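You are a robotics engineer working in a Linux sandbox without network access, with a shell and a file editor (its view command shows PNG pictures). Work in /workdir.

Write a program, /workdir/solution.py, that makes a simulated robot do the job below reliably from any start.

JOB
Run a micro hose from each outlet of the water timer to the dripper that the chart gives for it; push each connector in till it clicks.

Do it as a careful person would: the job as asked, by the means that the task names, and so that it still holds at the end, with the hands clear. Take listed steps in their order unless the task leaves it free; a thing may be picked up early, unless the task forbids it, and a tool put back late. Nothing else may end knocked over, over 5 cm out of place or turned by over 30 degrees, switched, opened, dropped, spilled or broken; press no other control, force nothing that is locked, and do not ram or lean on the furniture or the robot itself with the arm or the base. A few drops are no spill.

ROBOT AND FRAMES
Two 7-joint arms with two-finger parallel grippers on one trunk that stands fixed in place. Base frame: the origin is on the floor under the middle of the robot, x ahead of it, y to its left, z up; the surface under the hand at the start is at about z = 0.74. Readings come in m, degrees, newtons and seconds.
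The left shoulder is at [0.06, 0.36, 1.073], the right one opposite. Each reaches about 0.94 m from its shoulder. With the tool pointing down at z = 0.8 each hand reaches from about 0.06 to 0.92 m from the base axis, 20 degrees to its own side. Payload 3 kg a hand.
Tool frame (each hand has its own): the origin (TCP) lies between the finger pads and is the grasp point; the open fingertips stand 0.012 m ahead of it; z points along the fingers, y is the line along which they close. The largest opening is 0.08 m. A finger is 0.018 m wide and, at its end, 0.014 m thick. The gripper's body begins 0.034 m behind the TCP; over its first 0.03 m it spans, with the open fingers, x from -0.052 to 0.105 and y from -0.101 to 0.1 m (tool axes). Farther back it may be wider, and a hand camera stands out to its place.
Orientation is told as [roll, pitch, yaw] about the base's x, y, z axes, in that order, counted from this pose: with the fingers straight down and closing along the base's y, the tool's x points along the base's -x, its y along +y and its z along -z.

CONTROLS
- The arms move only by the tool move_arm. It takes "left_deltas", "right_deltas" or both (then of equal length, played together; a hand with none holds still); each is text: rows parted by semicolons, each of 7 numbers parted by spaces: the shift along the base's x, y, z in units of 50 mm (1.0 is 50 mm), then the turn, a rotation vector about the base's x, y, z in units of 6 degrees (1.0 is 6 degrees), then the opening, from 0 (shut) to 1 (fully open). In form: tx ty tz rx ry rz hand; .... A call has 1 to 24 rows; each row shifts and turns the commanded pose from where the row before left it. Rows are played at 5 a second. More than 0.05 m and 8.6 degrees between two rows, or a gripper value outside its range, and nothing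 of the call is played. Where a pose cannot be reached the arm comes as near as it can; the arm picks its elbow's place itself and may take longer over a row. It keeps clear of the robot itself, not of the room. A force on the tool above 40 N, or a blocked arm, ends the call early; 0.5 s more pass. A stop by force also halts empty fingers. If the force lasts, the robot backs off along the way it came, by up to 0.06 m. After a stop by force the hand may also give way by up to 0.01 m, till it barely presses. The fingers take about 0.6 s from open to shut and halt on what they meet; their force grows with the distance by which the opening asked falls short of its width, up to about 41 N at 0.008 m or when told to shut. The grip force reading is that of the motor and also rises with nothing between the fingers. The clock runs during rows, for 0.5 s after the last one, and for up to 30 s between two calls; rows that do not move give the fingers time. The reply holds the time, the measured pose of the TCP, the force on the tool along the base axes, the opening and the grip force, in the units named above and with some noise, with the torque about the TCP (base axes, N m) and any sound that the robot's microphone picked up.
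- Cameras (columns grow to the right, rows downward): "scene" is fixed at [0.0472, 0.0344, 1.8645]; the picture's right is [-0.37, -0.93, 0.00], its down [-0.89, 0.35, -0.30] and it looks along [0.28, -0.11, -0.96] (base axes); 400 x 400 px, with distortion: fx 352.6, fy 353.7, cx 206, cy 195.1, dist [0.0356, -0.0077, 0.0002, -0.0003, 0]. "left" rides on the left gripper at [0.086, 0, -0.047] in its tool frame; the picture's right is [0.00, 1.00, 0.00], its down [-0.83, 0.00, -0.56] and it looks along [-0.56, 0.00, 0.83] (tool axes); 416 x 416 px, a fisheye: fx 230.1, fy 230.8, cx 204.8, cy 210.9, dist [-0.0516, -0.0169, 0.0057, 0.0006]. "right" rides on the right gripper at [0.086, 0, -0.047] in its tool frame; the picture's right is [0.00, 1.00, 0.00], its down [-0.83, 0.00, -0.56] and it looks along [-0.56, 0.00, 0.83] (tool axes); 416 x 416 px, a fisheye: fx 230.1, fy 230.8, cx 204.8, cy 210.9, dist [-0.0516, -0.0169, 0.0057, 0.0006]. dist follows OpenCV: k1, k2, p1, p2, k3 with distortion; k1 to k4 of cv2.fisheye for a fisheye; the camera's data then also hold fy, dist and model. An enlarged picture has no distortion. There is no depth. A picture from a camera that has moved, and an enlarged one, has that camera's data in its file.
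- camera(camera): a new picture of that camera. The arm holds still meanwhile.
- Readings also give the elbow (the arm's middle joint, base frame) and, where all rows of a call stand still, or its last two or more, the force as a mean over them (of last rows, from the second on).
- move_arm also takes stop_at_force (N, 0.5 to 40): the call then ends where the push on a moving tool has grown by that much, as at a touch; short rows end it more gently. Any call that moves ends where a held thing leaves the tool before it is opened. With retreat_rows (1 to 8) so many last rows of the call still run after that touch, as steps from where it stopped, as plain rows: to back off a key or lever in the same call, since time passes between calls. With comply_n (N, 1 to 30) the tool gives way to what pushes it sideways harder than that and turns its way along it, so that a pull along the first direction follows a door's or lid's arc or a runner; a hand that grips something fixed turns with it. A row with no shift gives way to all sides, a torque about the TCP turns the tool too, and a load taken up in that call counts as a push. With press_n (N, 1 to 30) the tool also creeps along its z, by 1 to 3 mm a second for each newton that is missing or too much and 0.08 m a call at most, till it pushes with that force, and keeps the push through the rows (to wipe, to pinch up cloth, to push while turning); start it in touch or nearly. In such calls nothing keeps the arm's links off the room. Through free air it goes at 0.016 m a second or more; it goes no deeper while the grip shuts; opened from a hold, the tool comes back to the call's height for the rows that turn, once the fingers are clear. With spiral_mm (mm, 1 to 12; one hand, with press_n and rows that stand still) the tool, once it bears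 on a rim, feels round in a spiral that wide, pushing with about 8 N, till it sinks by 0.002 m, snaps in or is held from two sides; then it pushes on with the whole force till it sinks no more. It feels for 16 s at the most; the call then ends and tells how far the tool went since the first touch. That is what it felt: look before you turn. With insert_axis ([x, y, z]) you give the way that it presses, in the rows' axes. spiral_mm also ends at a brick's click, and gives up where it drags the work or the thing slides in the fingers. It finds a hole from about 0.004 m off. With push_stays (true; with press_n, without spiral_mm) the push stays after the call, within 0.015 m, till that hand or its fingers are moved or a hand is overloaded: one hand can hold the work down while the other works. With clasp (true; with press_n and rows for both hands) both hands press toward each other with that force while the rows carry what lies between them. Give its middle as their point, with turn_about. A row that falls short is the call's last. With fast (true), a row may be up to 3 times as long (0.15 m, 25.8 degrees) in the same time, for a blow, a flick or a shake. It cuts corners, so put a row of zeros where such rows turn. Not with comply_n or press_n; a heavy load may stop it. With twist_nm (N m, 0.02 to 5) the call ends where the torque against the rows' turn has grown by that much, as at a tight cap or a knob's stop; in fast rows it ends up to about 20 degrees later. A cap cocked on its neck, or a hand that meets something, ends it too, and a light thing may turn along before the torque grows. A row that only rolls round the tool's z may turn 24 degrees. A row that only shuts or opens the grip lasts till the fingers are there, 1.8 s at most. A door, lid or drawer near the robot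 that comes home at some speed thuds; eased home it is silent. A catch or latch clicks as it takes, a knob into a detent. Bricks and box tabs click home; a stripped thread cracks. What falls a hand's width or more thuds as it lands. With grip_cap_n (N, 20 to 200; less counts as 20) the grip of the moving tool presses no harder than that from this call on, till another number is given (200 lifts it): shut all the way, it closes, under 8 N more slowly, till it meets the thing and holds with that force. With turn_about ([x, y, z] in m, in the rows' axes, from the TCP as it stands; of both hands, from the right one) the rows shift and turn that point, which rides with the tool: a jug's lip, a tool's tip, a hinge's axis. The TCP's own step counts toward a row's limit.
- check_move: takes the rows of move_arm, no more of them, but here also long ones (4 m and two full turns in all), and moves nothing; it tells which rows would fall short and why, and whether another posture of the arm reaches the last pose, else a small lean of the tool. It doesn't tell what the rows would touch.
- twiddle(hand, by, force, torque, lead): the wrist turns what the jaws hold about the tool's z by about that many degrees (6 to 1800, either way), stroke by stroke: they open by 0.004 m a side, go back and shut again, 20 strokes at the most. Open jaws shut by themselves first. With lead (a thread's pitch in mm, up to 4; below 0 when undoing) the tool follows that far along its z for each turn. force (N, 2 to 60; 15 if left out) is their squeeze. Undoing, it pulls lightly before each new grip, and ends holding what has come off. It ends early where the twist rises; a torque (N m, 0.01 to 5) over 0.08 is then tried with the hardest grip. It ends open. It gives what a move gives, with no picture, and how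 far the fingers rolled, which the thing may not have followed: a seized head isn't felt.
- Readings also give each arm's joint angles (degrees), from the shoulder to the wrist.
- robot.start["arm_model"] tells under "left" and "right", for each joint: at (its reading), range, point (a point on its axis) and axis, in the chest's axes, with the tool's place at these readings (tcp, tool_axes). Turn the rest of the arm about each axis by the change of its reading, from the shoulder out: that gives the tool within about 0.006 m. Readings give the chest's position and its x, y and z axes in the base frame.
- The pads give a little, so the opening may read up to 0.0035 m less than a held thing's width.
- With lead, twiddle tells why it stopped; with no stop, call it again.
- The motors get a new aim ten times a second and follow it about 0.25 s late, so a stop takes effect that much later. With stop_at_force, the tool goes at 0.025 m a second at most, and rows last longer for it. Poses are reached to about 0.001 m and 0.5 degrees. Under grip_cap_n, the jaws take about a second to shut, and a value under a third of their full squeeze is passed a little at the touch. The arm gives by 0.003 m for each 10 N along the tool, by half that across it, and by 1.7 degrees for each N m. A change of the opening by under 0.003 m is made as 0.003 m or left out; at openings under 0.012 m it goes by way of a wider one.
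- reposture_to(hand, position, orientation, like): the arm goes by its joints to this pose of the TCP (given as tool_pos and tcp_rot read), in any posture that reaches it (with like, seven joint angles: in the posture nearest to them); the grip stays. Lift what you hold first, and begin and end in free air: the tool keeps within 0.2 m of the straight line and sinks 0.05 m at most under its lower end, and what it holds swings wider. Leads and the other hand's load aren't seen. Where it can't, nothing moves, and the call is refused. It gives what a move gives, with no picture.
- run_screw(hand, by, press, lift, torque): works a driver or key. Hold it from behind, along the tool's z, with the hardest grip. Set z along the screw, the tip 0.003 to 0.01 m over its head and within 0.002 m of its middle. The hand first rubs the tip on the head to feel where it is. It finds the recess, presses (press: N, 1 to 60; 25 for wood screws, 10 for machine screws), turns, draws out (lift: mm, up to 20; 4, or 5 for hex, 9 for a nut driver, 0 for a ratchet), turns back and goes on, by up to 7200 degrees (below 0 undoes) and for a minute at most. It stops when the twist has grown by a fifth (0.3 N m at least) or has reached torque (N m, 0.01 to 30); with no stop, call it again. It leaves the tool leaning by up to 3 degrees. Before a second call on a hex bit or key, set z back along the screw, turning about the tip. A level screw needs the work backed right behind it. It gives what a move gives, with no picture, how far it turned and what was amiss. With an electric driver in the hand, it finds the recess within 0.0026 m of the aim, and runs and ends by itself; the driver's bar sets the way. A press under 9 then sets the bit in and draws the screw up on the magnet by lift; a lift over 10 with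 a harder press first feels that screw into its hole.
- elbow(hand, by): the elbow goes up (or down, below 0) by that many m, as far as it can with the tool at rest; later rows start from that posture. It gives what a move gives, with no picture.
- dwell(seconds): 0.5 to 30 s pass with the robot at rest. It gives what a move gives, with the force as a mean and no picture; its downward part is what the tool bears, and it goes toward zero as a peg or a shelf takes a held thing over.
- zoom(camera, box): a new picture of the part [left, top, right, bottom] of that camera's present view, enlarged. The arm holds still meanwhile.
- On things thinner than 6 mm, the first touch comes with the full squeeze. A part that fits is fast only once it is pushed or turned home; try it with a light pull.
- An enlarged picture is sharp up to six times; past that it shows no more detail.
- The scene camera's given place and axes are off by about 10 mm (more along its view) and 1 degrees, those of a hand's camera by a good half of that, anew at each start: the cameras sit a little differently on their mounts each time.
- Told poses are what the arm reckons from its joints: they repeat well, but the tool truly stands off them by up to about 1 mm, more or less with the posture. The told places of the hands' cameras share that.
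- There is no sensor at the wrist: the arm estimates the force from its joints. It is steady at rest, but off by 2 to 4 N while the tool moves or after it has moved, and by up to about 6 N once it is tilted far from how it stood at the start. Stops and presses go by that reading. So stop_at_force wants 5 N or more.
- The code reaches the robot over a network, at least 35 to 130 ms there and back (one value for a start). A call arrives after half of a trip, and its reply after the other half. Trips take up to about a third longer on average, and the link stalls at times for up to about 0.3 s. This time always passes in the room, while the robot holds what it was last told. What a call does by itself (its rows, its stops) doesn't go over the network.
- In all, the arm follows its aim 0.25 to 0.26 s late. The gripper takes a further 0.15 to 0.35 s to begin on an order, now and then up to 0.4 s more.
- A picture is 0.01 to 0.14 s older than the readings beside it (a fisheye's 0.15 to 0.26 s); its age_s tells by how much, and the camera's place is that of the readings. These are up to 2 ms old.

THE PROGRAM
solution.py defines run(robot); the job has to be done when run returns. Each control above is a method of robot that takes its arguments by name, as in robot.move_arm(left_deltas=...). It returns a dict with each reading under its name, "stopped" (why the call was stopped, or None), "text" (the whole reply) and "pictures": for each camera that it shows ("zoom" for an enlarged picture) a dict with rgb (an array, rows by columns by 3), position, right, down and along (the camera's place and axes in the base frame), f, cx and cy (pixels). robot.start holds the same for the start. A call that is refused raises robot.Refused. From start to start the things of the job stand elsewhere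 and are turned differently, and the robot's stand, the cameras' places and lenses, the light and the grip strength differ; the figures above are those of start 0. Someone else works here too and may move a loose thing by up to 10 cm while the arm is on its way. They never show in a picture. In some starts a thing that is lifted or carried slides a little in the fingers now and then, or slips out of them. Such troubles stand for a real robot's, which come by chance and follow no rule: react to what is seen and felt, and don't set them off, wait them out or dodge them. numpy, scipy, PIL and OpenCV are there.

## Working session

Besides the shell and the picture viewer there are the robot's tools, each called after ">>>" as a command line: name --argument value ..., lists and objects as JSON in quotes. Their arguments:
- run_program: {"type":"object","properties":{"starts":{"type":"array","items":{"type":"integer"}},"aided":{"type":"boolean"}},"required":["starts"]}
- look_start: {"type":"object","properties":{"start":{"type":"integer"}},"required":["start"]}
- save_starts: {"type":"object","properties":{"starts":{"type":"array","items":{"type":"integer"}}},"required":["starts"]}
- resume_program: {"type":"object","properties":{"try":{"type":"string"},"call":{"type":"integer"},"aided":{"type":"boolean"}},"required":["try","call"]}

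Start 0 reads:
time_s: 0.0
left_tool_pos: [0.6498, 0.2406, 1.0022]
left_tcp_rot: [0.0, 0.0, 0.0]
left_force: [0.0, 0.0, 0.0]
left_torque: [0.0, 0.0, 0.0]
left_grip_width: 0.0802
left_finger_force: 0.2
left_joint angles: [7.0, 13.2, 4.7, 111.9, -1.3, 55.0, 12.3]
left_elbow: [0.2099, 0.3349, 1.362]
right_tool_pos: [0.5082, -0.2574, 1.001]
right_tcp_rot: [0.0, 0.1, 0.0]
right_force: [0.0, 0.0, 0.0]
right_torque: [0.0, 0.0, 0.0]
right_grip_width: 0.0802
right_finger_force: 0.0
right_joint angles: [7.4, -9.7, 5.5, 140.7, 1.2, 49.0, 12.1]
right_elbow: [0.0858, -0.3491, 1.3981]
chest position: [-0.0002, -0.0001, 1.0727]
chest axes: [[1.0, 0.0, 0.0], [0.0, 1.0, 0.0], [0.0, 0.0, 1.0]]
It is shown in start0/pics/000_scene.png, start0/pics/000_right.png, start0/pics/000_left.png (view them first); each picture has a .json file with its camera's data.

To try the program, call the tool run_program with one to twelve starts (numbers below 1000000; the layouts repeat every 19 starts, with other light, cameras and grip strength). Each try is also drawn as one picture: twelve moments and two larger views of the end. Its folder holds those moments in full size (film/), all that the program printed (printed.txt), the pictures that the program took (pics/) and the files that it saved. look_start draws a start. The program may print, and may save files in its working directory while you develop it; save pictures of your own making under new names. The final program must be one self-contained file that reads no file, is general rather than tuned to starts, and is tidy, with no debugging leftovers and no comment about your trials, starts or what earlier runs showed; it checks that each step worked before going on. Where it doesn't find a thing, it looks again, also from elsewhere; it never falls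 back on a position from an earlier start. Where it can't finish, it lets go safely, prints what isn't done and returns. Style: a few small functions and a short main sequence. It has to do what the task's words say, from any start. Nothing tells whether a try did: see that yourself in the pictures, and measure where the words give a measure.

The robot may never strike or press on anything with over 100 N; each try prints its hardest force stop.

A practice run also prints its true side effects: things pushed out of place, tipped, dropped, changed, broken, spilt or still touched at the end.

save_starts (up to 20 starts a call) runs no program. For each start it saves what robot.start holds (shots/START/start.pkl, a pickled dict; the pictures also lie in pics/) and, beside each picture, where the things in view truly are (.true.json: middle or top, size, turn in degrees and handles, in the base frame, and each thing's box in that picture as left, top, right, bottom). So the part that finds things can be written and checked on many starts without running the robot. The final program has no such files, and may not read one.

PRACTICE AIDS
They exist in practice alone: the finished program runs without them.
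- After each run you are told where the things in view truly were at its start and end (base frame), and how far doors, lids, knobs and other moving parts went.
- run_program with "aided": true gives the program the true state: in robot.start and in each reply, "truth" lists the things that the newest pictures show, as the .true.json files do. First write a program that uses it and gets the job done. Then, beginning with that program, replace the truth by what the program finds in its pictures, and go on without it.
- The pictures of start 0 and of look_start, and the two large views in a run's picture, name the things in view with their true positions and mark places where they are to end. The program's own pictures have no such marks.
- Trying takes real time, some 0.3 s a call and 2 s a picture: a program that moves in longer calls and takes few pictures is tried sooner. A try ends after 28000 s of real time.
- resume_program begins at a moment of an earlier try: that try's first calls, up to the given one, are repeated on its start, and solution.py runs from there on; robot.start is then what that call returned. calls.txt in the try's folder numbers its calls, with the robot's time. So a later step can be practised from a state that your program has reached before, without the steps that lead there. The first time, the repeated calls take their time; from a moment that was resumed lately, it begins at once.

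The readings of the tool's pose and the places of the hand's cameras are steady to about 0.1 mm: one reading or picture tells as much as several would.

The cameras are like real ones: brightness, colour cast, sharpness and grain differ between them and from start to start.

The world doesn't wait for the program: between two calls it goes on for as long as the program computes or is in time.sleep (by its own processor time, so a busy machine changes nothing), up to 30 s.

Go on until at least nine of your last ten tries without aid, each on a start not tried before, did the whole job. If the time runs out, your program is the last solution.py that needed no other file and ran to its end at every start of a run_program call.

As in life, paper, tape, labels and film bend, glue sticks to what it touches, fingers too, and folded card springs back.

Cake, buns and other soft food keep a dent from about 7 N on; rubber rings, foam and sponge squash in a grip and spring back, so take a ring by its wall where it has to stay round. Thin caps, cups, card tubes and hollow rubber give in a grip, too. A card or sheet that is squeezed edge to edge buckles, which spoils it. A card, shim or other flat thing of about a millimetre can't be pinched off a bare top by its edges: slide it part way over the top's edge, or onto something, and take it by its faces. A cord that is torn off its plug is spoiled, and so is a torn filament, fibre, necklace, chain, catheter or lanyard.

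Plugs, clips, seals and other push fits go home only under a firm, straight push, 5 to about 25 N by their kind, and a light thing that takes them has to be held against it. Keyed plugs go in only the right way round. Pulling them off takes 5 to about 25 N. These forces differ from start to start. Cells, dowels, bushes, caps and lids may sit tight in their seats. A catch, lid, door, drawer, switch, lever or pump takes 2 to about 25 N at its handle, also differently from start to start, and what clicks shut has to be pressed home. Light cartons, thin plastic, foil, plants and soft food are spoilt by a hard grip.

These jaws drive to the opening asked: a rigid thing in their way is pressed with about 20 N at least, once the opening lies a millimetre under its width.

```bash
cd /workdir; ls -laR . | head -50; cat start0/pics/*.json; nproc; free -g; python3 -c "import cv2, scipy, numpy; print(cv2.__version__, scipy.__version__, numpy.__version__)"
```

```text
.:
total 16
drwxr-xr-x  4 agent agent 4096 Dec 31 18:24 .
drwxr-xr-x 22 root  root  4096 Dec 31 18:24 ..
drwxr-xr-x  2 agent agent 4096 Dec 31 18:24 pics
drwxr-xr-x  3 agent agent 4096 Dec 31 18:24 start0

./pics:
total 8
drwxr-xr-x 2 agent agent 4096 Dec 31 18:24 .
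drwxr-xr-x 4 agent agent 4096 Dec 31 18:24 ..

./start0:
total 12
drwxr-xr-x 3 agent agent 4096 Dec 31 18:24 .
drwxr-xr-x 4 agent agent 4096 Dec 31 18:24 ..
drwxr-xr-x 2 agent agent 4096 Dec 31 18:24 pics

./start0/pics:
total 800
drwxr-xr-x 2 agent agent   4096 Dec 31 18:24 .
drwxr-xr-x 3 agent agent   4096 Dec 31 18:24 ..
-rw-r--r-- 1 agent agent    274 Jan  1  1970 000_left.json
-rw-r--r-- 1 agent agent 232614 Jan  1  1970 000_left.png
-rw-r--r-- 1 agent agent    275 Jan  1  1970 000_right.json
-rw-r--r-- 1 agent agent 271997 Jan  1  1970 000_right.png
-rw-r--r-- 1 agent agent    278 Jan  1  1970 000_scene.json
-rw-r--r-- 1 agent agent 290271 Jan  1  1970 000_scene.png
{"position": [0.5641, 0.2404, 1.0498], "right": [0.0003, 1.0, -0.0001], "down": [0.8268, -0.0002, 0.5624], "along": [0.5624, -0.0002, -0.8268], "f": 230.1, "cx": 204.8, "cy": 210.9, "fy": 230.8, "dist": [-0.0516, -0.0169, 0.0057, 0.0006], "model": "fisheye", "age_s": 0.227}{"position": [0.4221, -0.2562, 1.0484], "right": [0.0011, 1.0, -0.0007], "down": [0.8272, -0.0006, 0.5619], "along": [0.5619, -0.0011, -0.8272], "f": 230.1, "cx": 204.8, "cy": 210.9, "fy": 230.8, "dist": [-0.0516, -0.0169, 0.0057, 0.0006], "model": "fisheye", "age_s": 0.243}{"position": [0.0472, 0.0344, 1.8645], "right": [-0.3656, -0.9308, 0.0], "down": [-0.8891, 0.3492, -0.2958], "along": [0.2753, -0.1081, -0.9553], "f": 352.6, "cx": 206.0, "cy": 195.1, "fy": 353.7, "dist": [0.0356, -0.0077, 0.0002, -0.0003, 0], "model": "radial", "age_s": 0.029}2
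               total        used        free      shared  buff/cache   available
Mem:               3           0           3           0           0           3
Swap:              0           0           0
4.12.0 1.16.1 2.3.5
```

View /workdir/start0/pics/000_scene.png

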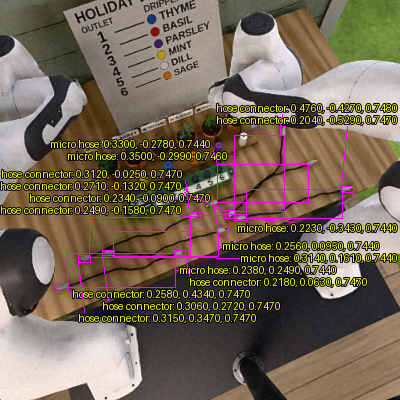

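View /workdir/start0/pics/000_right.png

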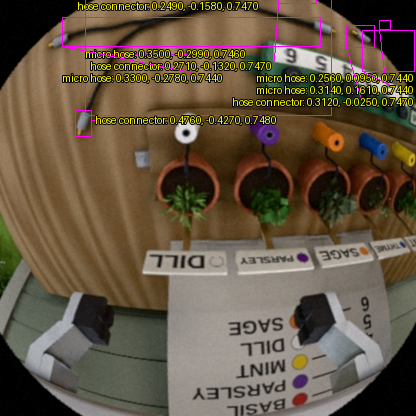

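View /workdir/start0/pics/000_left.png

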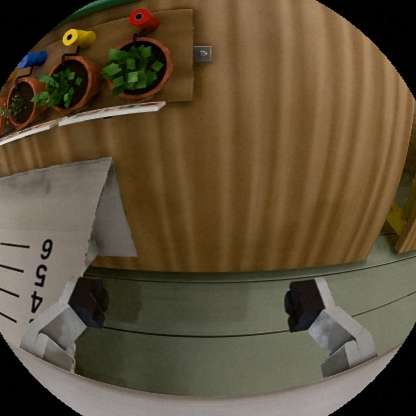

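>>> save_starts --starts '[0,1,2,3,4,5,6,7,8,9,10,11,12,13,14,15,16,17,18]'

```text
shots/0: start.pkl, pics/000_scene.true.json, pics/000_right.true.json, pics/000_left.true.json
shots/1: start.pkl, pics/000_scene.true.json, pics/000_right.true.json, pics/000_left.true.json
shots/2: start.pkl, pics/000_scene.true.json, pics/000_right.true.json, pics/000_left.true.json
shots/3: start.pkl, pics/000_scene.true.json, pics/000_right.true.json, pics/000_left.true.json
shots/4: start.pkl, pics/000_scene.true.json, pics/000_right.true.json, pics/000_left.true.json
shots/5: start.pkl, pics/000_scene.true.json, pics/000_right.true.json, pics/000_left.true.json
shots/6: start.pkl, pics/000_scene.true.json, pics/000_right.true.json, pics/000_left.true.json
shots/7: start.pkl, pics/000_scene.true.json, pics/000_right.true.json, pics/000_left.true.json
shots/8: start.pkl, pics/000_scene.true.json, pics/000_right.true.json, pics/000_left.true.json
shots/9: start.pkl, pics/000_scene.true.json, pics/000_right.true.json, pics/000_left.true.json
shots/10: start.pkl, pics/000_scene.true.json, pics/000_right.true.json, pics/000_left.true.json
shots/11: start.pkl, pics/000_scene.true.json, pics/000_right.true.json, pics/000_left.true.json
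shots/12: start.pkl, pics/000_scene.true.json, pics/000_right.true.json, pics/000_left.true.json
shots/13: start.pkl, pics/000_scene.true.json, pics/000_right.true.json, pics/000_left.true.json
shots/14: start.pkl, pics/000_scene.true.json, pics/000_right.true.json, pics/000_left.true.json
shots/15: start.pkl, pics/000_scene.true.json, pics/000_right.true.json, pics/000_left.true.json
shots/16: start.pkl, pics/000_scene.true.json, pics/000_right.true.json, pics/000_left.true.json
shots/17: start.pkl, pics/000_scene.true.json, pics/000_right.true.json, pics/000_left.true.json
shots/18: start.pkl, pics/000_scene.true.json, pics/000_right.true.json, pics/000_left.true.json
```

```bash
cd /workdir; ls -R shots/0; cat shots/0/pics/000_scene.true.json; echo; python3 -c "
import pickle
s=pickle.load(open('shots/0/start.pkl','rb'))
for k,v in s.items():
    if k=='pictures':
        for c,p in v.items():
            print(c,{a:(b.shape if hasattr(b,'shape') else b) for a,b in p.items()})
    else: print(k,repr(v))
"
```

```text
shots/0:
pics
start.pkl

shots/0/pics:
000_left.json
000_left.png
000_left.true.json
000_right.json
000_right.png
000_right.true.json
000_scene.json
000_scene.png
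000_scene.true.json
{"time_s": 0.0, "things": [{"name": "micro hose", "centre": [0.238, 0.249, 0.744], "corners": [[0.22, 0.08, 0.747], [0.256, 0.418, 0.747], [0.256, 0.418, 0.747], [0.22, 0.08, 0.747]], "top_z": 0.747, "box": [67, 253, 175, 287]}, {"name": "hose connector", "centre": [0.258, 0.434, 0.747], "size": [0.014, 0.014, 0.037], "yaw": 172.0, "tilt": 90, "foot_top_z": [0.74, 0.755], "box": [56, 283, 68, 291]}, {"name": "hose connector", "centre": [0.218, 0.063, 0.747], "size": [0.014, 0.014, 0.037], "yaw": 172.0, "tilt": 90, "foot_top_z": [0.74, 0.755], "box": [174, 250, 185, 256]}, {"name": "micro hose", "centre": [0.223, -0.343, 0.744], "corners": [[0.205, -0.512, 0.747], [0.246, -0.174, 0.747], [0.246, -0.174, 0.747], [0.205, -0.512, 0.747]], "top_z": 0.747, "box": [246, 189, 342, 218]}, {"name": "hose connector", "centre": [0.249, -0.158, 0.747], "size": [0.014, 0.014, 0.037], "yaw": 167.0, "tilt": 90, "foot_top_z": [0.74, 0.755], "box": [234, 214, 246, 220]}, {"name": "hose connector", "centre": [0.204, -0.529, 0.747], "size": [0.014, 0.014, 0.037], "yaw": 171.0, "tilt": 90, "foot_top_z": [0.74, 0.755], "box": [341, 186, 353, 192]}, {"name": "micro hose", "centre": [0.256, 0.095, 0.744], "corners": [[0.235, -0.074, 0.747], [0.299, 0.257, 0.747], [0.299, 0.257, 0.747], [0.235, -0.074, 0.747]], "top_z": 0.747, "box": [113, 231, 218, 256]}, {"name": "hose connector", "centre": [0.306, 0.272, 0.747], "size": [0.014, 0.014, 0.037], "yaw": 97.0, "tilt": 90, "foot_top_z": [0.74, 0.754], "box": [102, 250, 114, 255]}, {"name": "hose connector", "centre": [0.234, -0.09, 0.747], "size": [0.014, 0.014, 0.037], "yaw": 175.0, "tilt": 90, "foot_top_z": [0.74, 0.755], "box": [217, 227, 228, 233]}, {"name": "micro hose", "centre": [0.35, -0.299, 0.746], "corners": [[0.461,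 -0.419, 0.748], [0.461, -0.419, 0.748], [0.276, -0.148, 0.747], [0.276, -0.148, 0.747]], "top_z": 0.749, "box": [234, 135, 284, 211]}, {"name": "hose connector", "centre": [0.271, -0.132, 0.747], "size": [0.014, 0.014, 0.037], "yaw": 17.0, "tilt": 90, "foot_top_z": [0.739, 0.756], "box": [225, 210, 235, 218]}, {"name": "hose connector", "centre": [0.476, -0.427, 0.748], "size": [0.014, 0.014, 0.037], "yaw": -121.0, "tilt": 90, "foot_top_z": [0.739, 0.756], "box": [280, 126, 285, 135]}, {"name": "micro hose", "centre": [0.314, 0.161, 0.744], "corners": [[0.313, -0.009, 0.747], [0.315, 0.331, 0.747], [0.315, 0.331, 0.747], [0.313, -0.009, 0.747]], "top_z": 0.747, "box": [89, 217, 190, 257]}, {"name": "hose connector", "centre": [0.315, 0.347, 0.747], "size": [0.014, 0.014, 0.037], "yaw": 179.0, "tilt": 90, "foot_top_z": [0.74, 0.755], "box": [78, 255, 90, 262]}, {"name": "hose connector", "centre": [0.312, -0.025, 0.747], "size": [0.014, 0.014, 0.037], "yaw": 179.0, "tilt": 90, "foot_top_z": [0.74, 0.755], "box": [189, 212, 200, 219]}, {"name": "micro hose", "centre": [0.33, -0.278, 0.744], "corners": [[0.331, -0.448, 0.747], [0.331, -0.448, 0.747], [0.327, -0.108, 0.747], [0.327, -0.108, 0.747]], "top_z": 0.747, "box": [217, 164, 308, 202]}]}
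stopped None
text 'time_s: 0.0\nleft_tool_pos: [0.6498, 0.2406, 1.0022]\nleft_tcp_rot: [0.0, 0.0, 0.0]\nleft_force: [0.0, 0.0, 0.0]\nleft_torque: [0.0, 0.0, 0.0]\nleft_grip_width: 0.0802\nleft_finger_force: 0.2\nleft_joint angles: [7.0, 13.2, 4.7, 111.9, -1.3, 55.0, 12.3]\nleft_elbow: [0.2099, 0.3349, 1.362]\nright_tool_pos: [0.5082, -0.2574, 1.001]\nright_tcp_rot: [0.0, 0.1, 0.0]\nright_force: [0.0, 0.0, 0.0]\nright_torque: [0.0, 0.0, 0.0]\nright_grip_width: 0.0802\nright_finger_force: 0.0\nright_joint angles: [7.4, -9.7, 5.5, 140.7, 1.2, 49.0, 12.1]\nright_elbow: [0.0858, -0.3491, 1.3981]\nchest position: [-0.0002, -0.0001, 1.0727]\nchest axes: [[1.0, 0.0, 0.0], [0.0, 1.0, 0.0], [0.0, 0.0, 1.0]]'
time_s 0.0
left_tool_pos [0.6498, 0.2406, 1.0022]
left_tcp_rot [0.0, 0.0, 0.0]
left_force [0.0, 0.0, 0.0]
left_torque [0.0, 0.0, 0.0]
left_grip_width 0.0802
left_finger_force 0.2
left_joint angles [7.0, 13.2, 4.7, 111.9, -1.3, 55.0, 12.3]
left_elbow [0.2099, 0.3349, 1.362]
right_tool_pos [0.5082, -0.2574, 1.001]
right_tcp_rot [0.0, 0.1, 0.0]
right_force [0.0, 0.0, 0.0]
right_torque [0.0, 0.0, 0.0]
right_grip_width 0.0802
right_finger_force 0.0
right_joint angles [7.4, -9.7, 5.5, 140.7, 1.2, 49.0, 12.1]
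right_elbow [0.0858, -0.3491, 1.3981]
chest position [-0.0002, -0.0001, 1.0727]
chest axes [[1.0, 0.0, 0.0], [0.0, 1.0, 0.0], [0.0, 0.0, 1.0]]
scene {'position': (3,), 'right': (3,), 'down': (3,), 'along': (3,), 'f': 352.6, 'cx': 206.0, 'cy': 195.1, 'fy': 353.7, 'dist': (5,), 'model': 'radial', 'age_s': 0.029, 'rgb': (400, 400, 3)}
right {'position': (3,), 'right': (3,), 'down': (3,), 'along': (3,), 'f': 230.1, 'cx': 204.8, 'cy': 210.9, 'fy': 230.8, 'dist': (4,), 'model': 'fisheye', 'age_s': 0.243, 'rgb': (416, 416, 3)}
left {'position': (3,), 'right': (3,), 'down': (3,), 'along': (3,), 'f': 230.1, 'cx': 204.8, 'cy': 210.9, 'fy': 230.8, 'dist': (4,), 'model': 'fisheye', 'age_s': 0.227, 'rgb': (416, 416, 3)}
arm_model {'left': {'at': [6.97, 13.16, 4.73, 111.89, -1.31, 55.0, 12.33], 'range': [[-164.0, 164.0], [-99.0, 99.0], [-164.0, 164.0], [6.0, 174.0], [-164.0, 164.0], [-33.0, 179.0], [-209.0, 119.0]], 'point': [[0.06, 0.36, 0.0], [0.06, 0.36, 0.0], [0.1314, 0.3513, 0.3077], [0.21, 0.3348, 0.289], [0.564, 0.2594, 0.1363], [0.564, 0.2594, 0.1363], [0.6499, 0.2406, 0.0293]], 'axis': [[0.0, 0.0, -1.0], [0.1214, 0.9926, 0.0], [-0.2259, 0.0276, -0.9738], [0.2006, 0.9795, -0.0188], [-0.8003, 0.1749, 0.5735], [0.2135, 0.9769, 0.0], [0.0, 0.0, 1.0]], 'slides': [False, False, False, False, False, False, False], 'tcp': [0.6499, 0.2406, -0.0707], 'tool_axes': [[-1.0, -0.0001, 0.0], [-0.0001, 1.0, 0.0], [0.0, 0.0, -1.0]]}, 'right': {'at': [7.4, -9.7, 5.49, 140.73, 1.2, 48.99, 12.07], 'range': [[-164.0, 164.0], [-99.0, 99.0], [-164.0, 164.0], [6.0, 174.0], [-164.0, 164.0], [-33.0, 179.0], [-209.0, 119.0]], 'point': [[0.06, -0.36, 0.0], [0.06, -0.36, 0.0], [0.0072, -0.3669, 0.3115], [0.0865, -0.3486, 0.3253], [0.4223, -0.2754, 0.1352], [0.4223, -0.2754, 0.1352], [0.5082, -0.2571, 0.0281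]], 'axis': [[0.0, 0.0, 1.0], [-0.1288, 0.9917, 0.0], [-0.1671, -0.0217, 0.9857], [-0.2217, 0.975, -0.0161], [0.7374, 0.1568, -0.657], [-0.2083, 0.9781, -0.0004], [-0.001, -0.0006, -1.0]], 'slides': [False, False, False, False, False, False, False], 'tcp': [0.5081, -0.2572, -0.0719], 'tool_axes': [[-1.0, 0.0007, 0.001], [0.0007, 1.0, -0.0006], [-0.001, -0.0006, -1.0]]}}
```

```bash
cd /workdir; mkdir -p v; python3 -c "
import pickle,cv2,numpy as np
ims=[]
for i in range(19):
    s=pickle.load(open(f'shots/{i}/start.pkl','rb'))
    im=s['pictures']['scene']['rgb'][:,:,::-1].copy()
    print(i,im.shape,s['pictures']['scene']['position'],s['pictures']['scene']['along'],s['pictures']['scene']['f'],s['left_tool_pos'],s['right_tool_pos'])
    im=cv2.resize(im,(600,600),interpolation=cv2.INTER_CUBIC)
    cv2.putText(im,str(i),(5,590),0,1,(0,255,255),2)
    ims.append(im)
ims+= [np.zeros_like(ims[0])]*5
for k in range(4):
    cv2.imwrite(f'v/scene{k}.png',np.vstack([np.hstack(ims[k*6:k*6+3]),np.hstack(ims[k*6+3:k*6+6])]))
"
```

```text
0 (400, 400, 3) [0.0472 0.0344 1.8645] [ 0.2753 -0.1081 -0.9553] 352.6 [0.6498, 0.2406, 1.0022] [0.5082, -0.2574, 1.001]
1 (400, 400, 3) [ 0.2958 -0.1988  1.8769] [ 0.088   0.1207 -0.9888] 346.8 [0.6136, 0.1452, 1.0564] [0.4955, -0.3708, 1.1019]
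2 (400, 400, 3) [ 0.1396 -0.9947  1.3138] [ 0.2734  0.785  -0.5559] 400.3 [0.4076, 0.049, 1.0845] [0.5043, -0.3129, 1.04]
3 (400, 400, 3) [ 0.2444 -0.1145  1.8524] [ 0.1519 -0.0056 -0.9884] 376.3 [0.5726, 0.1009, 1.0122] [0.5163, -0.3053, 1.0721]
4 (400, 400, 3) [ 0.4725 -0.8975  1.4184] [ 0.0664  0.7429 -0.6661] 331.9 [0.6317, 0.2278, 1.0034] [0.4671, -0.2662, 1.0025]
5 (400, 400, 3) [0.1289 1.1679 1.3333] [ 0.2304 -0.8864 -0.4016] 545.2 [0.5793, 0.3269, 1.0258] [0.5291, -0.1375, 1.0841]
6 (400, 400, 3) [0.2055 0.1638 1.7964] [ 0.2262 -0.2155 -0.95  ] 362.3 [0.6353, 0.1913, 1.0113] [0.5796, -0.3238, 1.0966]
7 (400, 400, 3) [ 0.2844 -0.2302  1.8426] [ 0.1102  0.1496 -0.9826] 335.7 [0.6789, 0.1633, 1.0794] [0.4836, -0.3546, 1.0873]
8 (400, 400, 3) [0.1598 0.1247 1.8176] [ 0.1744 -0.1868 -0.9668] 365.5 [0.5835, 0.1481, 1.0347] [0.492, -0.2267, 1.1002]
9 (400, 400, 3) [ 0.1525 -0.8516  1.925 ] [ 0.2653  0.5331 -0.8034] 453.0 [0.6353, 0.277, 1.095] [0.5067, -0.1743, 1.0055]
10 (400, 400, 3) [ 0.1463 -1.012   1.7967] [ 0.1952  0.6394 -0.7437] 517.2 [0.502, 0.2301, 1.0324] [0.4901, -0.308, 1.0141]
11 (400, 400, 3) [ 0.2425 -0.7825  1.4552] [ 0.3154  0.6733 -0.6687] 357.1 [0.5739, 0.2171, 1.0031] [0.5516, -0.1704, 1.051]
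12 (400, 400, 3) [0.1222 0.0131 1.8117] [ 0.2943 -0.0789 -0.9525] 386.8 [0.5569, 0.1842, 1.0924] [0.4865, -0.2237, 1.0813]
13 (400, 400, 3) [ 0.1517 -0.7183  1.5648] [ 0.2867  0.5659 -0.773 ] 355.9 [0.5185, 0.3212, 1.0758] [0.6431, -0.2432, 1.0938]
14 (400, 400, 3) [ 0.1872 -1.2472  1.5469] [ 0.1938  0.7973 -0.5716] 545.2 [0.4825, 0.0518, 1.002] [0.4647, -0.3277, 1.0311]
15 (400, 400, 3) [0.2104 0.1327 1.8632] [ 0.1233 -0.0869 -0.9886] 357.5 [0.5924, 0.2835, 1.0723] [0.6596, -0.1576, 0.9952]
16 (400, 400, 3) [0.0387 0.2623 1.7036] [ 0.2913 -0.4909 -0.821 ] 417.5 [0.6634, 0.0121, 0.9969] [0.4798, -0.4555, 1.0343]
17 (400, 400, 3) [1.424e-01 4.000e-04 1.861e+00] [ 0.2451 -0.0698 -0.967 ] 367.7 [0.6355, 0.1402, 1.0306] [0.4987, -0.3554, 1.0641]
18 (400, 400, 3) [ 0.3236 -0.9355  1.3993] [ 0.1097  0.7577 -0.6434] 377.0 [0.5936, 0.1909, 1.0118] [0.5357, -0.2618, 1.0218]
```

View /workdir/v/scene0.png

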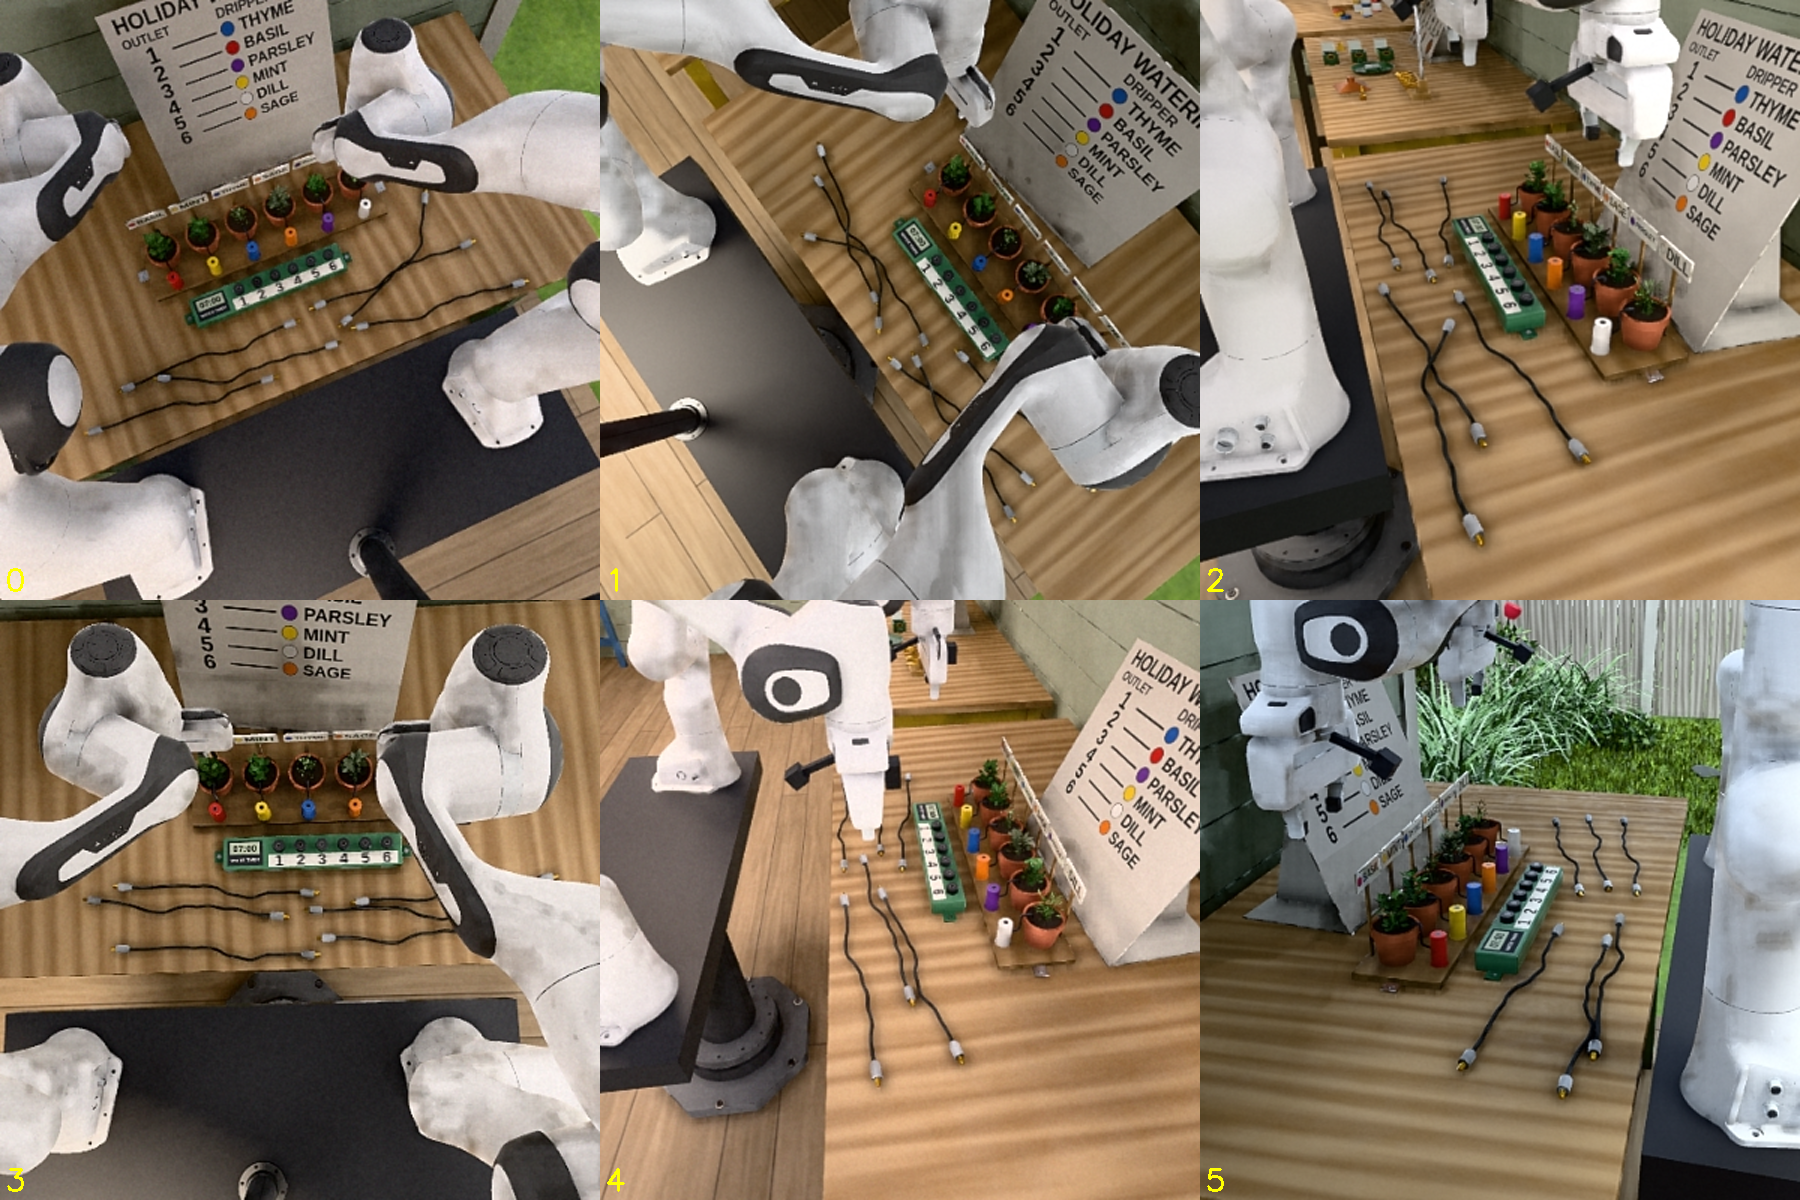

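View /workdir/v/scene1.png

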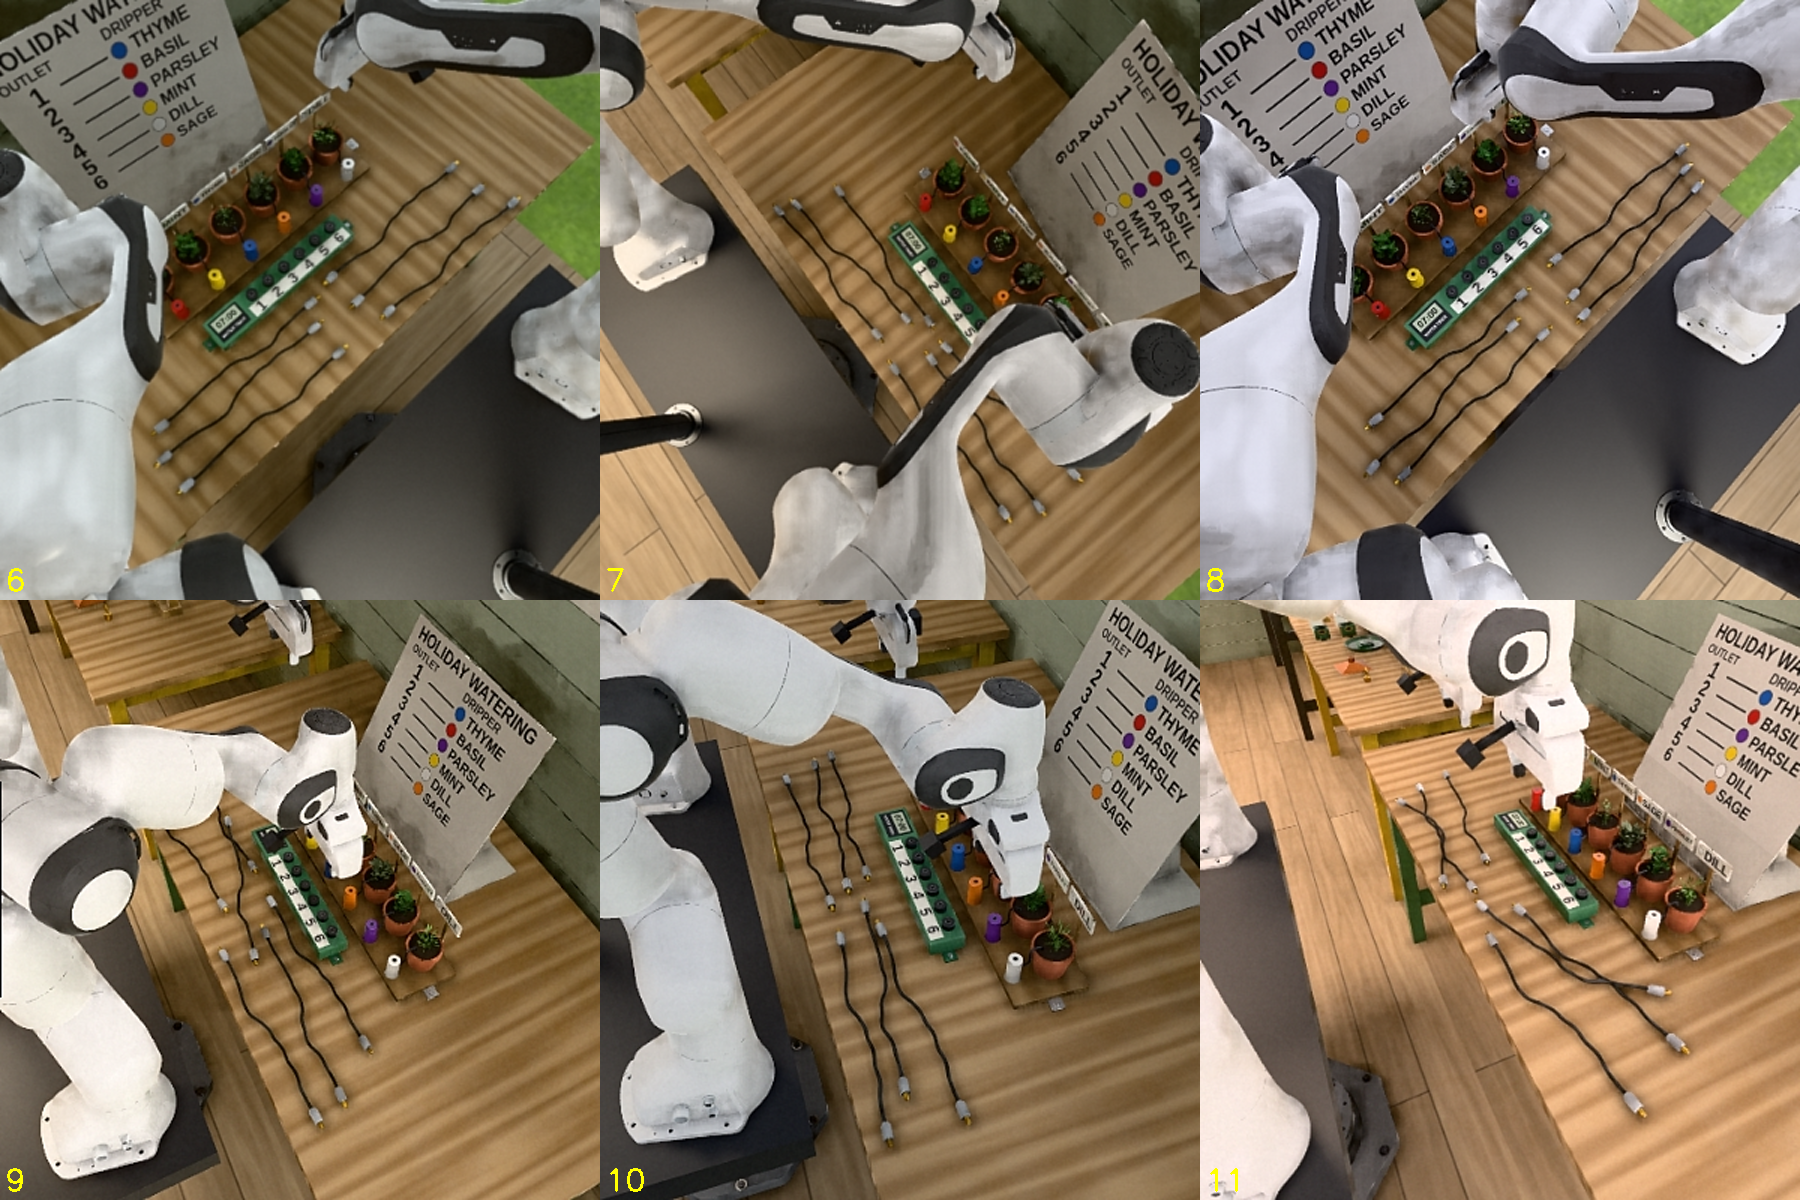

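View /workdir/v/scene2.png

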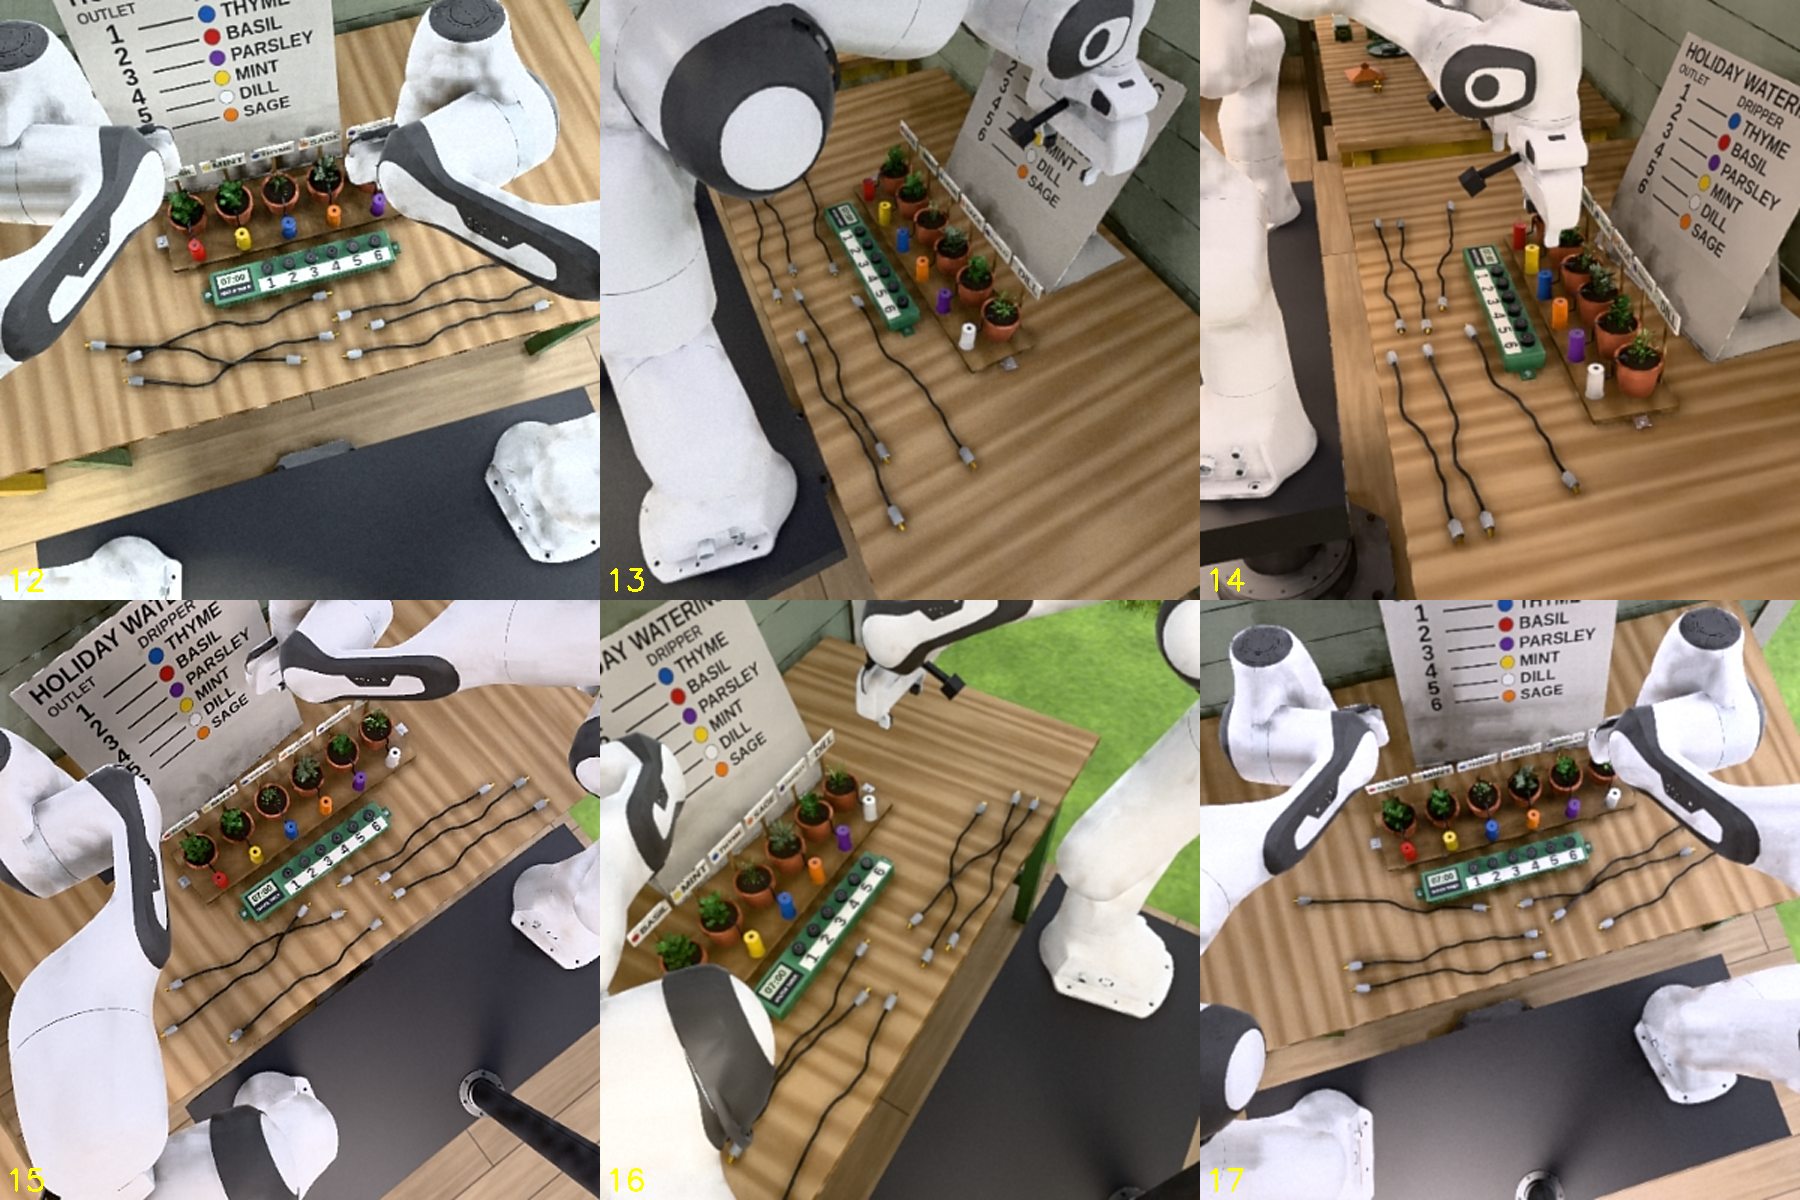

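```bash
cd /workdir; python3 -c "
import json,numpy as np
for i in range(19):
    names=set(); C={}; H={}
    for c in ['scene','left','right']:
        t=json.load(open(f'shots/{i}/pics/000_{c}.true.json'))
        for th in t['things']:
            names.add(th['name'])
            if th['name']=='hose connector': C[tuple(th['centre'])]=th
            elif th['name']=='micro hose': H[tuple(th['centre'])]=th
    print(i,names,len(C),len(H))
    print('   ',' '.join('(%.3f,%.3f,%d)'%(k[0],k[1],v['yaw']) for k,v in sorted(C.items(),key=lambda kv:-kv[0][1])))
"
```

```text
0 {'micro hose', 'hose connector'} 10 6
    (0.258,0.434,172) (0.315,0.347,179) (0.306,0.272,97) (0.218,0.063,172) (0.312,-0.025,179) (0.234,-0.090,175) (0.271,-0.132,17) (0.249,-0.158,167) (0.476,-0.427,-121) (0.204,-0.529,171)
1 {'micro hose', 'hose connector'} 10 6
    (0.413,0.326,165) (0.366,0.269,176) (0.274,0.174,-32) (0.311,-0.031,-158) (0.283,-0.081,-116) (0.263,-0.167,-165) (0.344,-0.169,166) (0.305,-0.189,-98) (0.348,-0.529,-165) (0.275,-0.559,177)
2 {'micro hose', 'hose connector'} 10 6
    (0.247,0.336,180) (0.415,0.308,168) (0.275,0.276,-177) (0.248,-0.037,180) (0.340,-0.057,168) (0.300,-0.096,-177) (0.214,-0.107,-179) (0.296,-0.242,-122) (0.278,-0.477,177) (0.237,-0.601,-171)
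3 {'micro hose', 'hose connector'} 10 6
    (0.377,0.329,173) (0.280,0.271,176) (0.402,0.270,176) (0.334,-0.042,173) (0.257,-0.101,176) (0.379,-0.103,176) (0.344,-0.108,177) (0.289,-0.131,179) (0.327,-0.481,177) (0.287,-0.505,179)
4 {'micro hose', 'hose connector'} 10 6
    (0.484,0.343,-180) (0.410,0.298,179) (0.581,0.281,172) (0.489,-0.030,-180) (0.409,-0.075,179) (0.531,-0.089,172) (0.483,-0.166,-167) (0.408,-0.177,-174) (0.573,-0.528,-167) (0.452,-0.548,-174)
5 {'micro hose', 'hose connector'} 10 6
    (0.259,0.411,180) (0.384,0.388,173) (0.237,0.332,-178) (0.263,0.038,180) (0.343,0.018,173) (0.252,-0.041,-178) (0.239,-0.160,-170) (0.290,-0.166,-166) (0.306,-0.527,-170) (0.384,-0.527,-166)
6 {'micro hose', 'hose connector'} 10 6
    (0.337,0.324,177) (0.401,0.324,178) (0.448,0.294,177) (0.392,-0.048,178) (0.324,-0.049,177) (0.434,-0.078,177) (0.374,-0.141,180) (0.316,-0.171,178) (0.375,-0.514,180) (0.304,-0.544,177)
7 {'micro hose', 'hose connector'} 10 6
    (0.266,0.274,-179) (0.306,0.261,-173) (0.404,0.229,177) (0.279,-0.099,-178) (0.353,-0.109,-174) (0.388,-0.144,177) (0.266,-0.172,-179) (0.342,-0.204,179) (0.274,-0.545,-180) (0.338,-0.578,179)
8 {'micro hose', 'hose connector'} 10 6
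    (0.291,0.335,180) (0.241,0.304,179) (0.350,0.276,175) (0.293,-0.038,180) (0.238,-0.069,179) (0.323,-0.096,175) (0.207,-0.145,-178) (0.249,-0.160,-178) (0.223,-0.518,-178) (0.267,-0.532,-178)
9 {'micro hose', 'hose connector'} 10 6
    (0.423,0.407,-177) (0.311,0.337,-175) (0.446,0.186,-105) (0.446,0.035,-176) (0.350,-0.034,-175) (0.404,-0.128,177) (0.308,-0.144,-176) (0.361,-0.176,170) (0.391,-0.501,177) (0.336,-0.516,-176)
10 {'micro hose', 'hose connector'} 10 6
    (0.393,0.353,176) (0.353,0.332,176) (0.283,0.301,-179) (0.372,-0.020,176) (0.330,-0.040,176) (0.290,-0.072,-179) (0.348,-0.094,173) (0.287,-0.154,176) (0.309,-0.465,173) (0.265,-0.526,176)
11 {'micro hose', 'hose connector'} 10 6
    (0.601,0.420,173) (0.519,0.387,178) (0.459,0.342,-67) (0.558,0.049,173) (0.454,0.020,-138) (0.500,-0.022,-174) (0.497,-0.074,-164) (0.480,-0.161,-176) (0.683,-0.384,-39) (0.538,-0.527,-170)
12 {'micro hose', 'hose connector'} 10 6
    (0.466,0.347,162) (0.384,0.290,160) (0.427,0.287,-86) (0.343,-0.005,-17) (0.370,-0.074,175) (0.449,-0.084,-171) (0.325,-0.105,179) (0.368,-0.161,179) (0.323,-0.478,179) (0.365,-0.534,179)
13 {'micro hose', 'hose connector'} 10 6
    (0.298,0.409,174) (0.386,0.372,172) (0.244,0.358,175) (0.260,0.038,174) (0.337,0.002,172) (0.212,-0.014,175) (0.249,-0.024,-178) (0.224,-0.122,-177) (0.267,-0.397,-178) (0.246,-0.494,-177)
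14 {'micro hose', 'hose connector'} 10 6
    (0.442,0.283,167) (0.283,0.242,179) (0.328,0.232,179) (0.360,-0.081,167) (0.281,-0.131,179) (0.323,-0.141,179) (0.315,-0.202,-178) (0.256,-0.207,-175) (0.332,-0.575,-178) (0.292,-0.578,-175)
15 {'micro hose', 'hose connector'} 10 6
    (0.303,0.437,178) (0.371,0.379,171) (0.215,0.335,-179) (0.341,0.071,-78) (0.290,0.014,170) (0.228,-0.037,-179) (0.296,-0.103,178) (0.251,-0.107,175) (0.288,-0.476,178) (0.224,-0.479,175)
16 {'micro hose', 'hose connector'} 10 6
    (0.401,0.278,172) (0.361,0.206,-135) (0.336,-0.089,171) (0.291,-0.107,-175) (0.388,-0.165,180) (0.281,-0.204,-174) (0.259,-0.254,-179) (0.338,-0.257,-90) (0.310,-0.625,-171) (0.270,-0.627,-179)
17 {'micro hose', 'hose connector'} 10 6
    (0.505,0.314,161) (0.344,0.243,174) (0.296,0.238,174) (0.389,-0.041,161) (0.307,-0.129,174) (0.259,-0.134,174) (0.331,-0.188,-67) (0.284,-0.278,-165) (0.454,-0.538,-158) (0.386,-0.637,-165)
18 {'micro hose', 'hose connector'} 10 6
    (0.424,0.365,169) (0.328,0.303,180) (0.269,0.294,-178) (0.357,-0.002,169) (0.329,-0.070,180) (0.287,-0.078,-178) (0.294,-0.172,178) (0.358,-0.202,177) (0.288,-0.545,178) (0.341,-0.574,177)
```

>>> look_start --start 3

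```text
time_s: 0.0
left_tool_pos: [0.5726, 0.1009, 1.0122]
left_tcp_rot: [0.0, 0.0, 0.0]
left_force: [0.0, 0.0, 0.0]
left_torque: [0.0, 0.0, 0.0]
left_grip_width: 0.08
left_finger_force: 0.1
left_joint angles: [20.7, 8.0, 6.3, 117.4, -1.0, 54.6, 27.6]
left_elbow: [0.1741, 0.3069, 1.374]
right_tool_pos: [0.5163, -0.3053, 1.0721]
right_tcp_rot: [0.0, 0.0, 0.0]
right_force: [0.0, 0.0, 0.0]
right_torque: [0.0, 0.0, 0.0]
right_grip_width: 0.08
right_finger_force: 0.0
right_joint angles: [3.0, -15.0, 3.6, 135.0, 1.1, 60.0, 6.0]
right_elbow: [0.0569, -0.3548, 1.4]
chest position: [-0.0, 0.0, 1.0728]
chest axes: [[1.0, 0.0, 0.0], [0.0, 1.0, 0.0], [0.0, 0.0, 1.0]]
pictures: runs/002_start3/pics/000_scene.png, runs/002_start3/pics/000_right.png, runs/002_start3/pics/000_left.png
```

View /workdir/runs/002_start3/pics/000_scene.png

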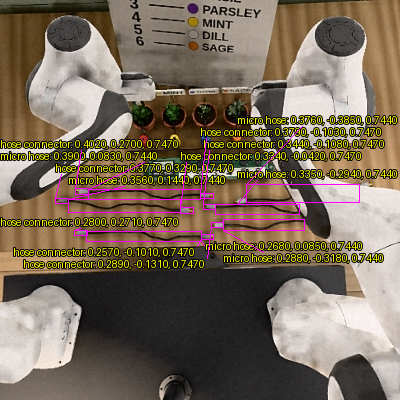

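```bash
cd /workdir; cat > solution.py <<'EOF'
import numpy as np, cv2, pickle
from scipy.spatial.transform import Rotation as Rot
R0=np.diag([-1.,1,-1])
def pose(r,h):
    return np.array(r[h+'_tool_pos']), Rot.from_euler('xyz',r[h+'_tcp_rot'],degrees=True).as_matrix()@R0
def goto(robot,r,h,p,rpy,g=1):
    p0,Ra=pose(r,h)
    Rb=Rot.from_euler('xyz',rpy,degrees=True).as_matrix()@R0
    rv=Rot.from_matrix(Rb@Ra.T).as_rotvec(degrees=True)
    d=np.array(p)-p0
    n=int(max(1,np.ceil(np.linalg.norm(d)/0.04),np.ceil(np.linalg.norm(rv)/8)))
    row=' '.join('%.5f'%v for v in [*(d/n/0.05),*(rv/n/6),g])
    r=robot.move_arm(**{h+'_deltas':';'.join([row]*n)})
    print(r['text'])
    return r
def run(robot):
    r=robot.start
    print(r.get('truth'))
    r=goto(robot,r,'left',[0.45,0.35,1.05],[0,0,0])
    r=goto(robot,r,'right',[0.42,-0.1,1.0],[0,0,0])
    print(r.keys(), r['pictures'].keys())
    out=[]
    out.append(robot.camera(camera='right'))
    print(out[-1]['text'])
    out.append(robot.zoom(camera='right',box=[100,80,310,290]))
    print(out[-1]['text'])
    r=goto(robot,r,'right',[0.42,-0.1,0.88],[0,0,0])
    out.append(robot.camera(camera='right'))
    out.append(robot.zoom(camera='right',box=[100,20,310,230]))
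    out.append(robot.zoom(camera='right',box=[160,120,260,220]))
    r=goto(robot,r,'right',[0.34,-0.1,0.82],[0,0,0])
    out.append(robot.camera(camera='right'))
    out.append(robot.zoom(camera='right',box=[100,100,310,310]))
    out.append(robot.zoom(camera='scene',box=[120,110,280,270]))
    out.append(robot.camera(camera='scene'))
    pickle.dump(out,open('out.pkl','wb'))
EOF
```

```text
(no output)
```

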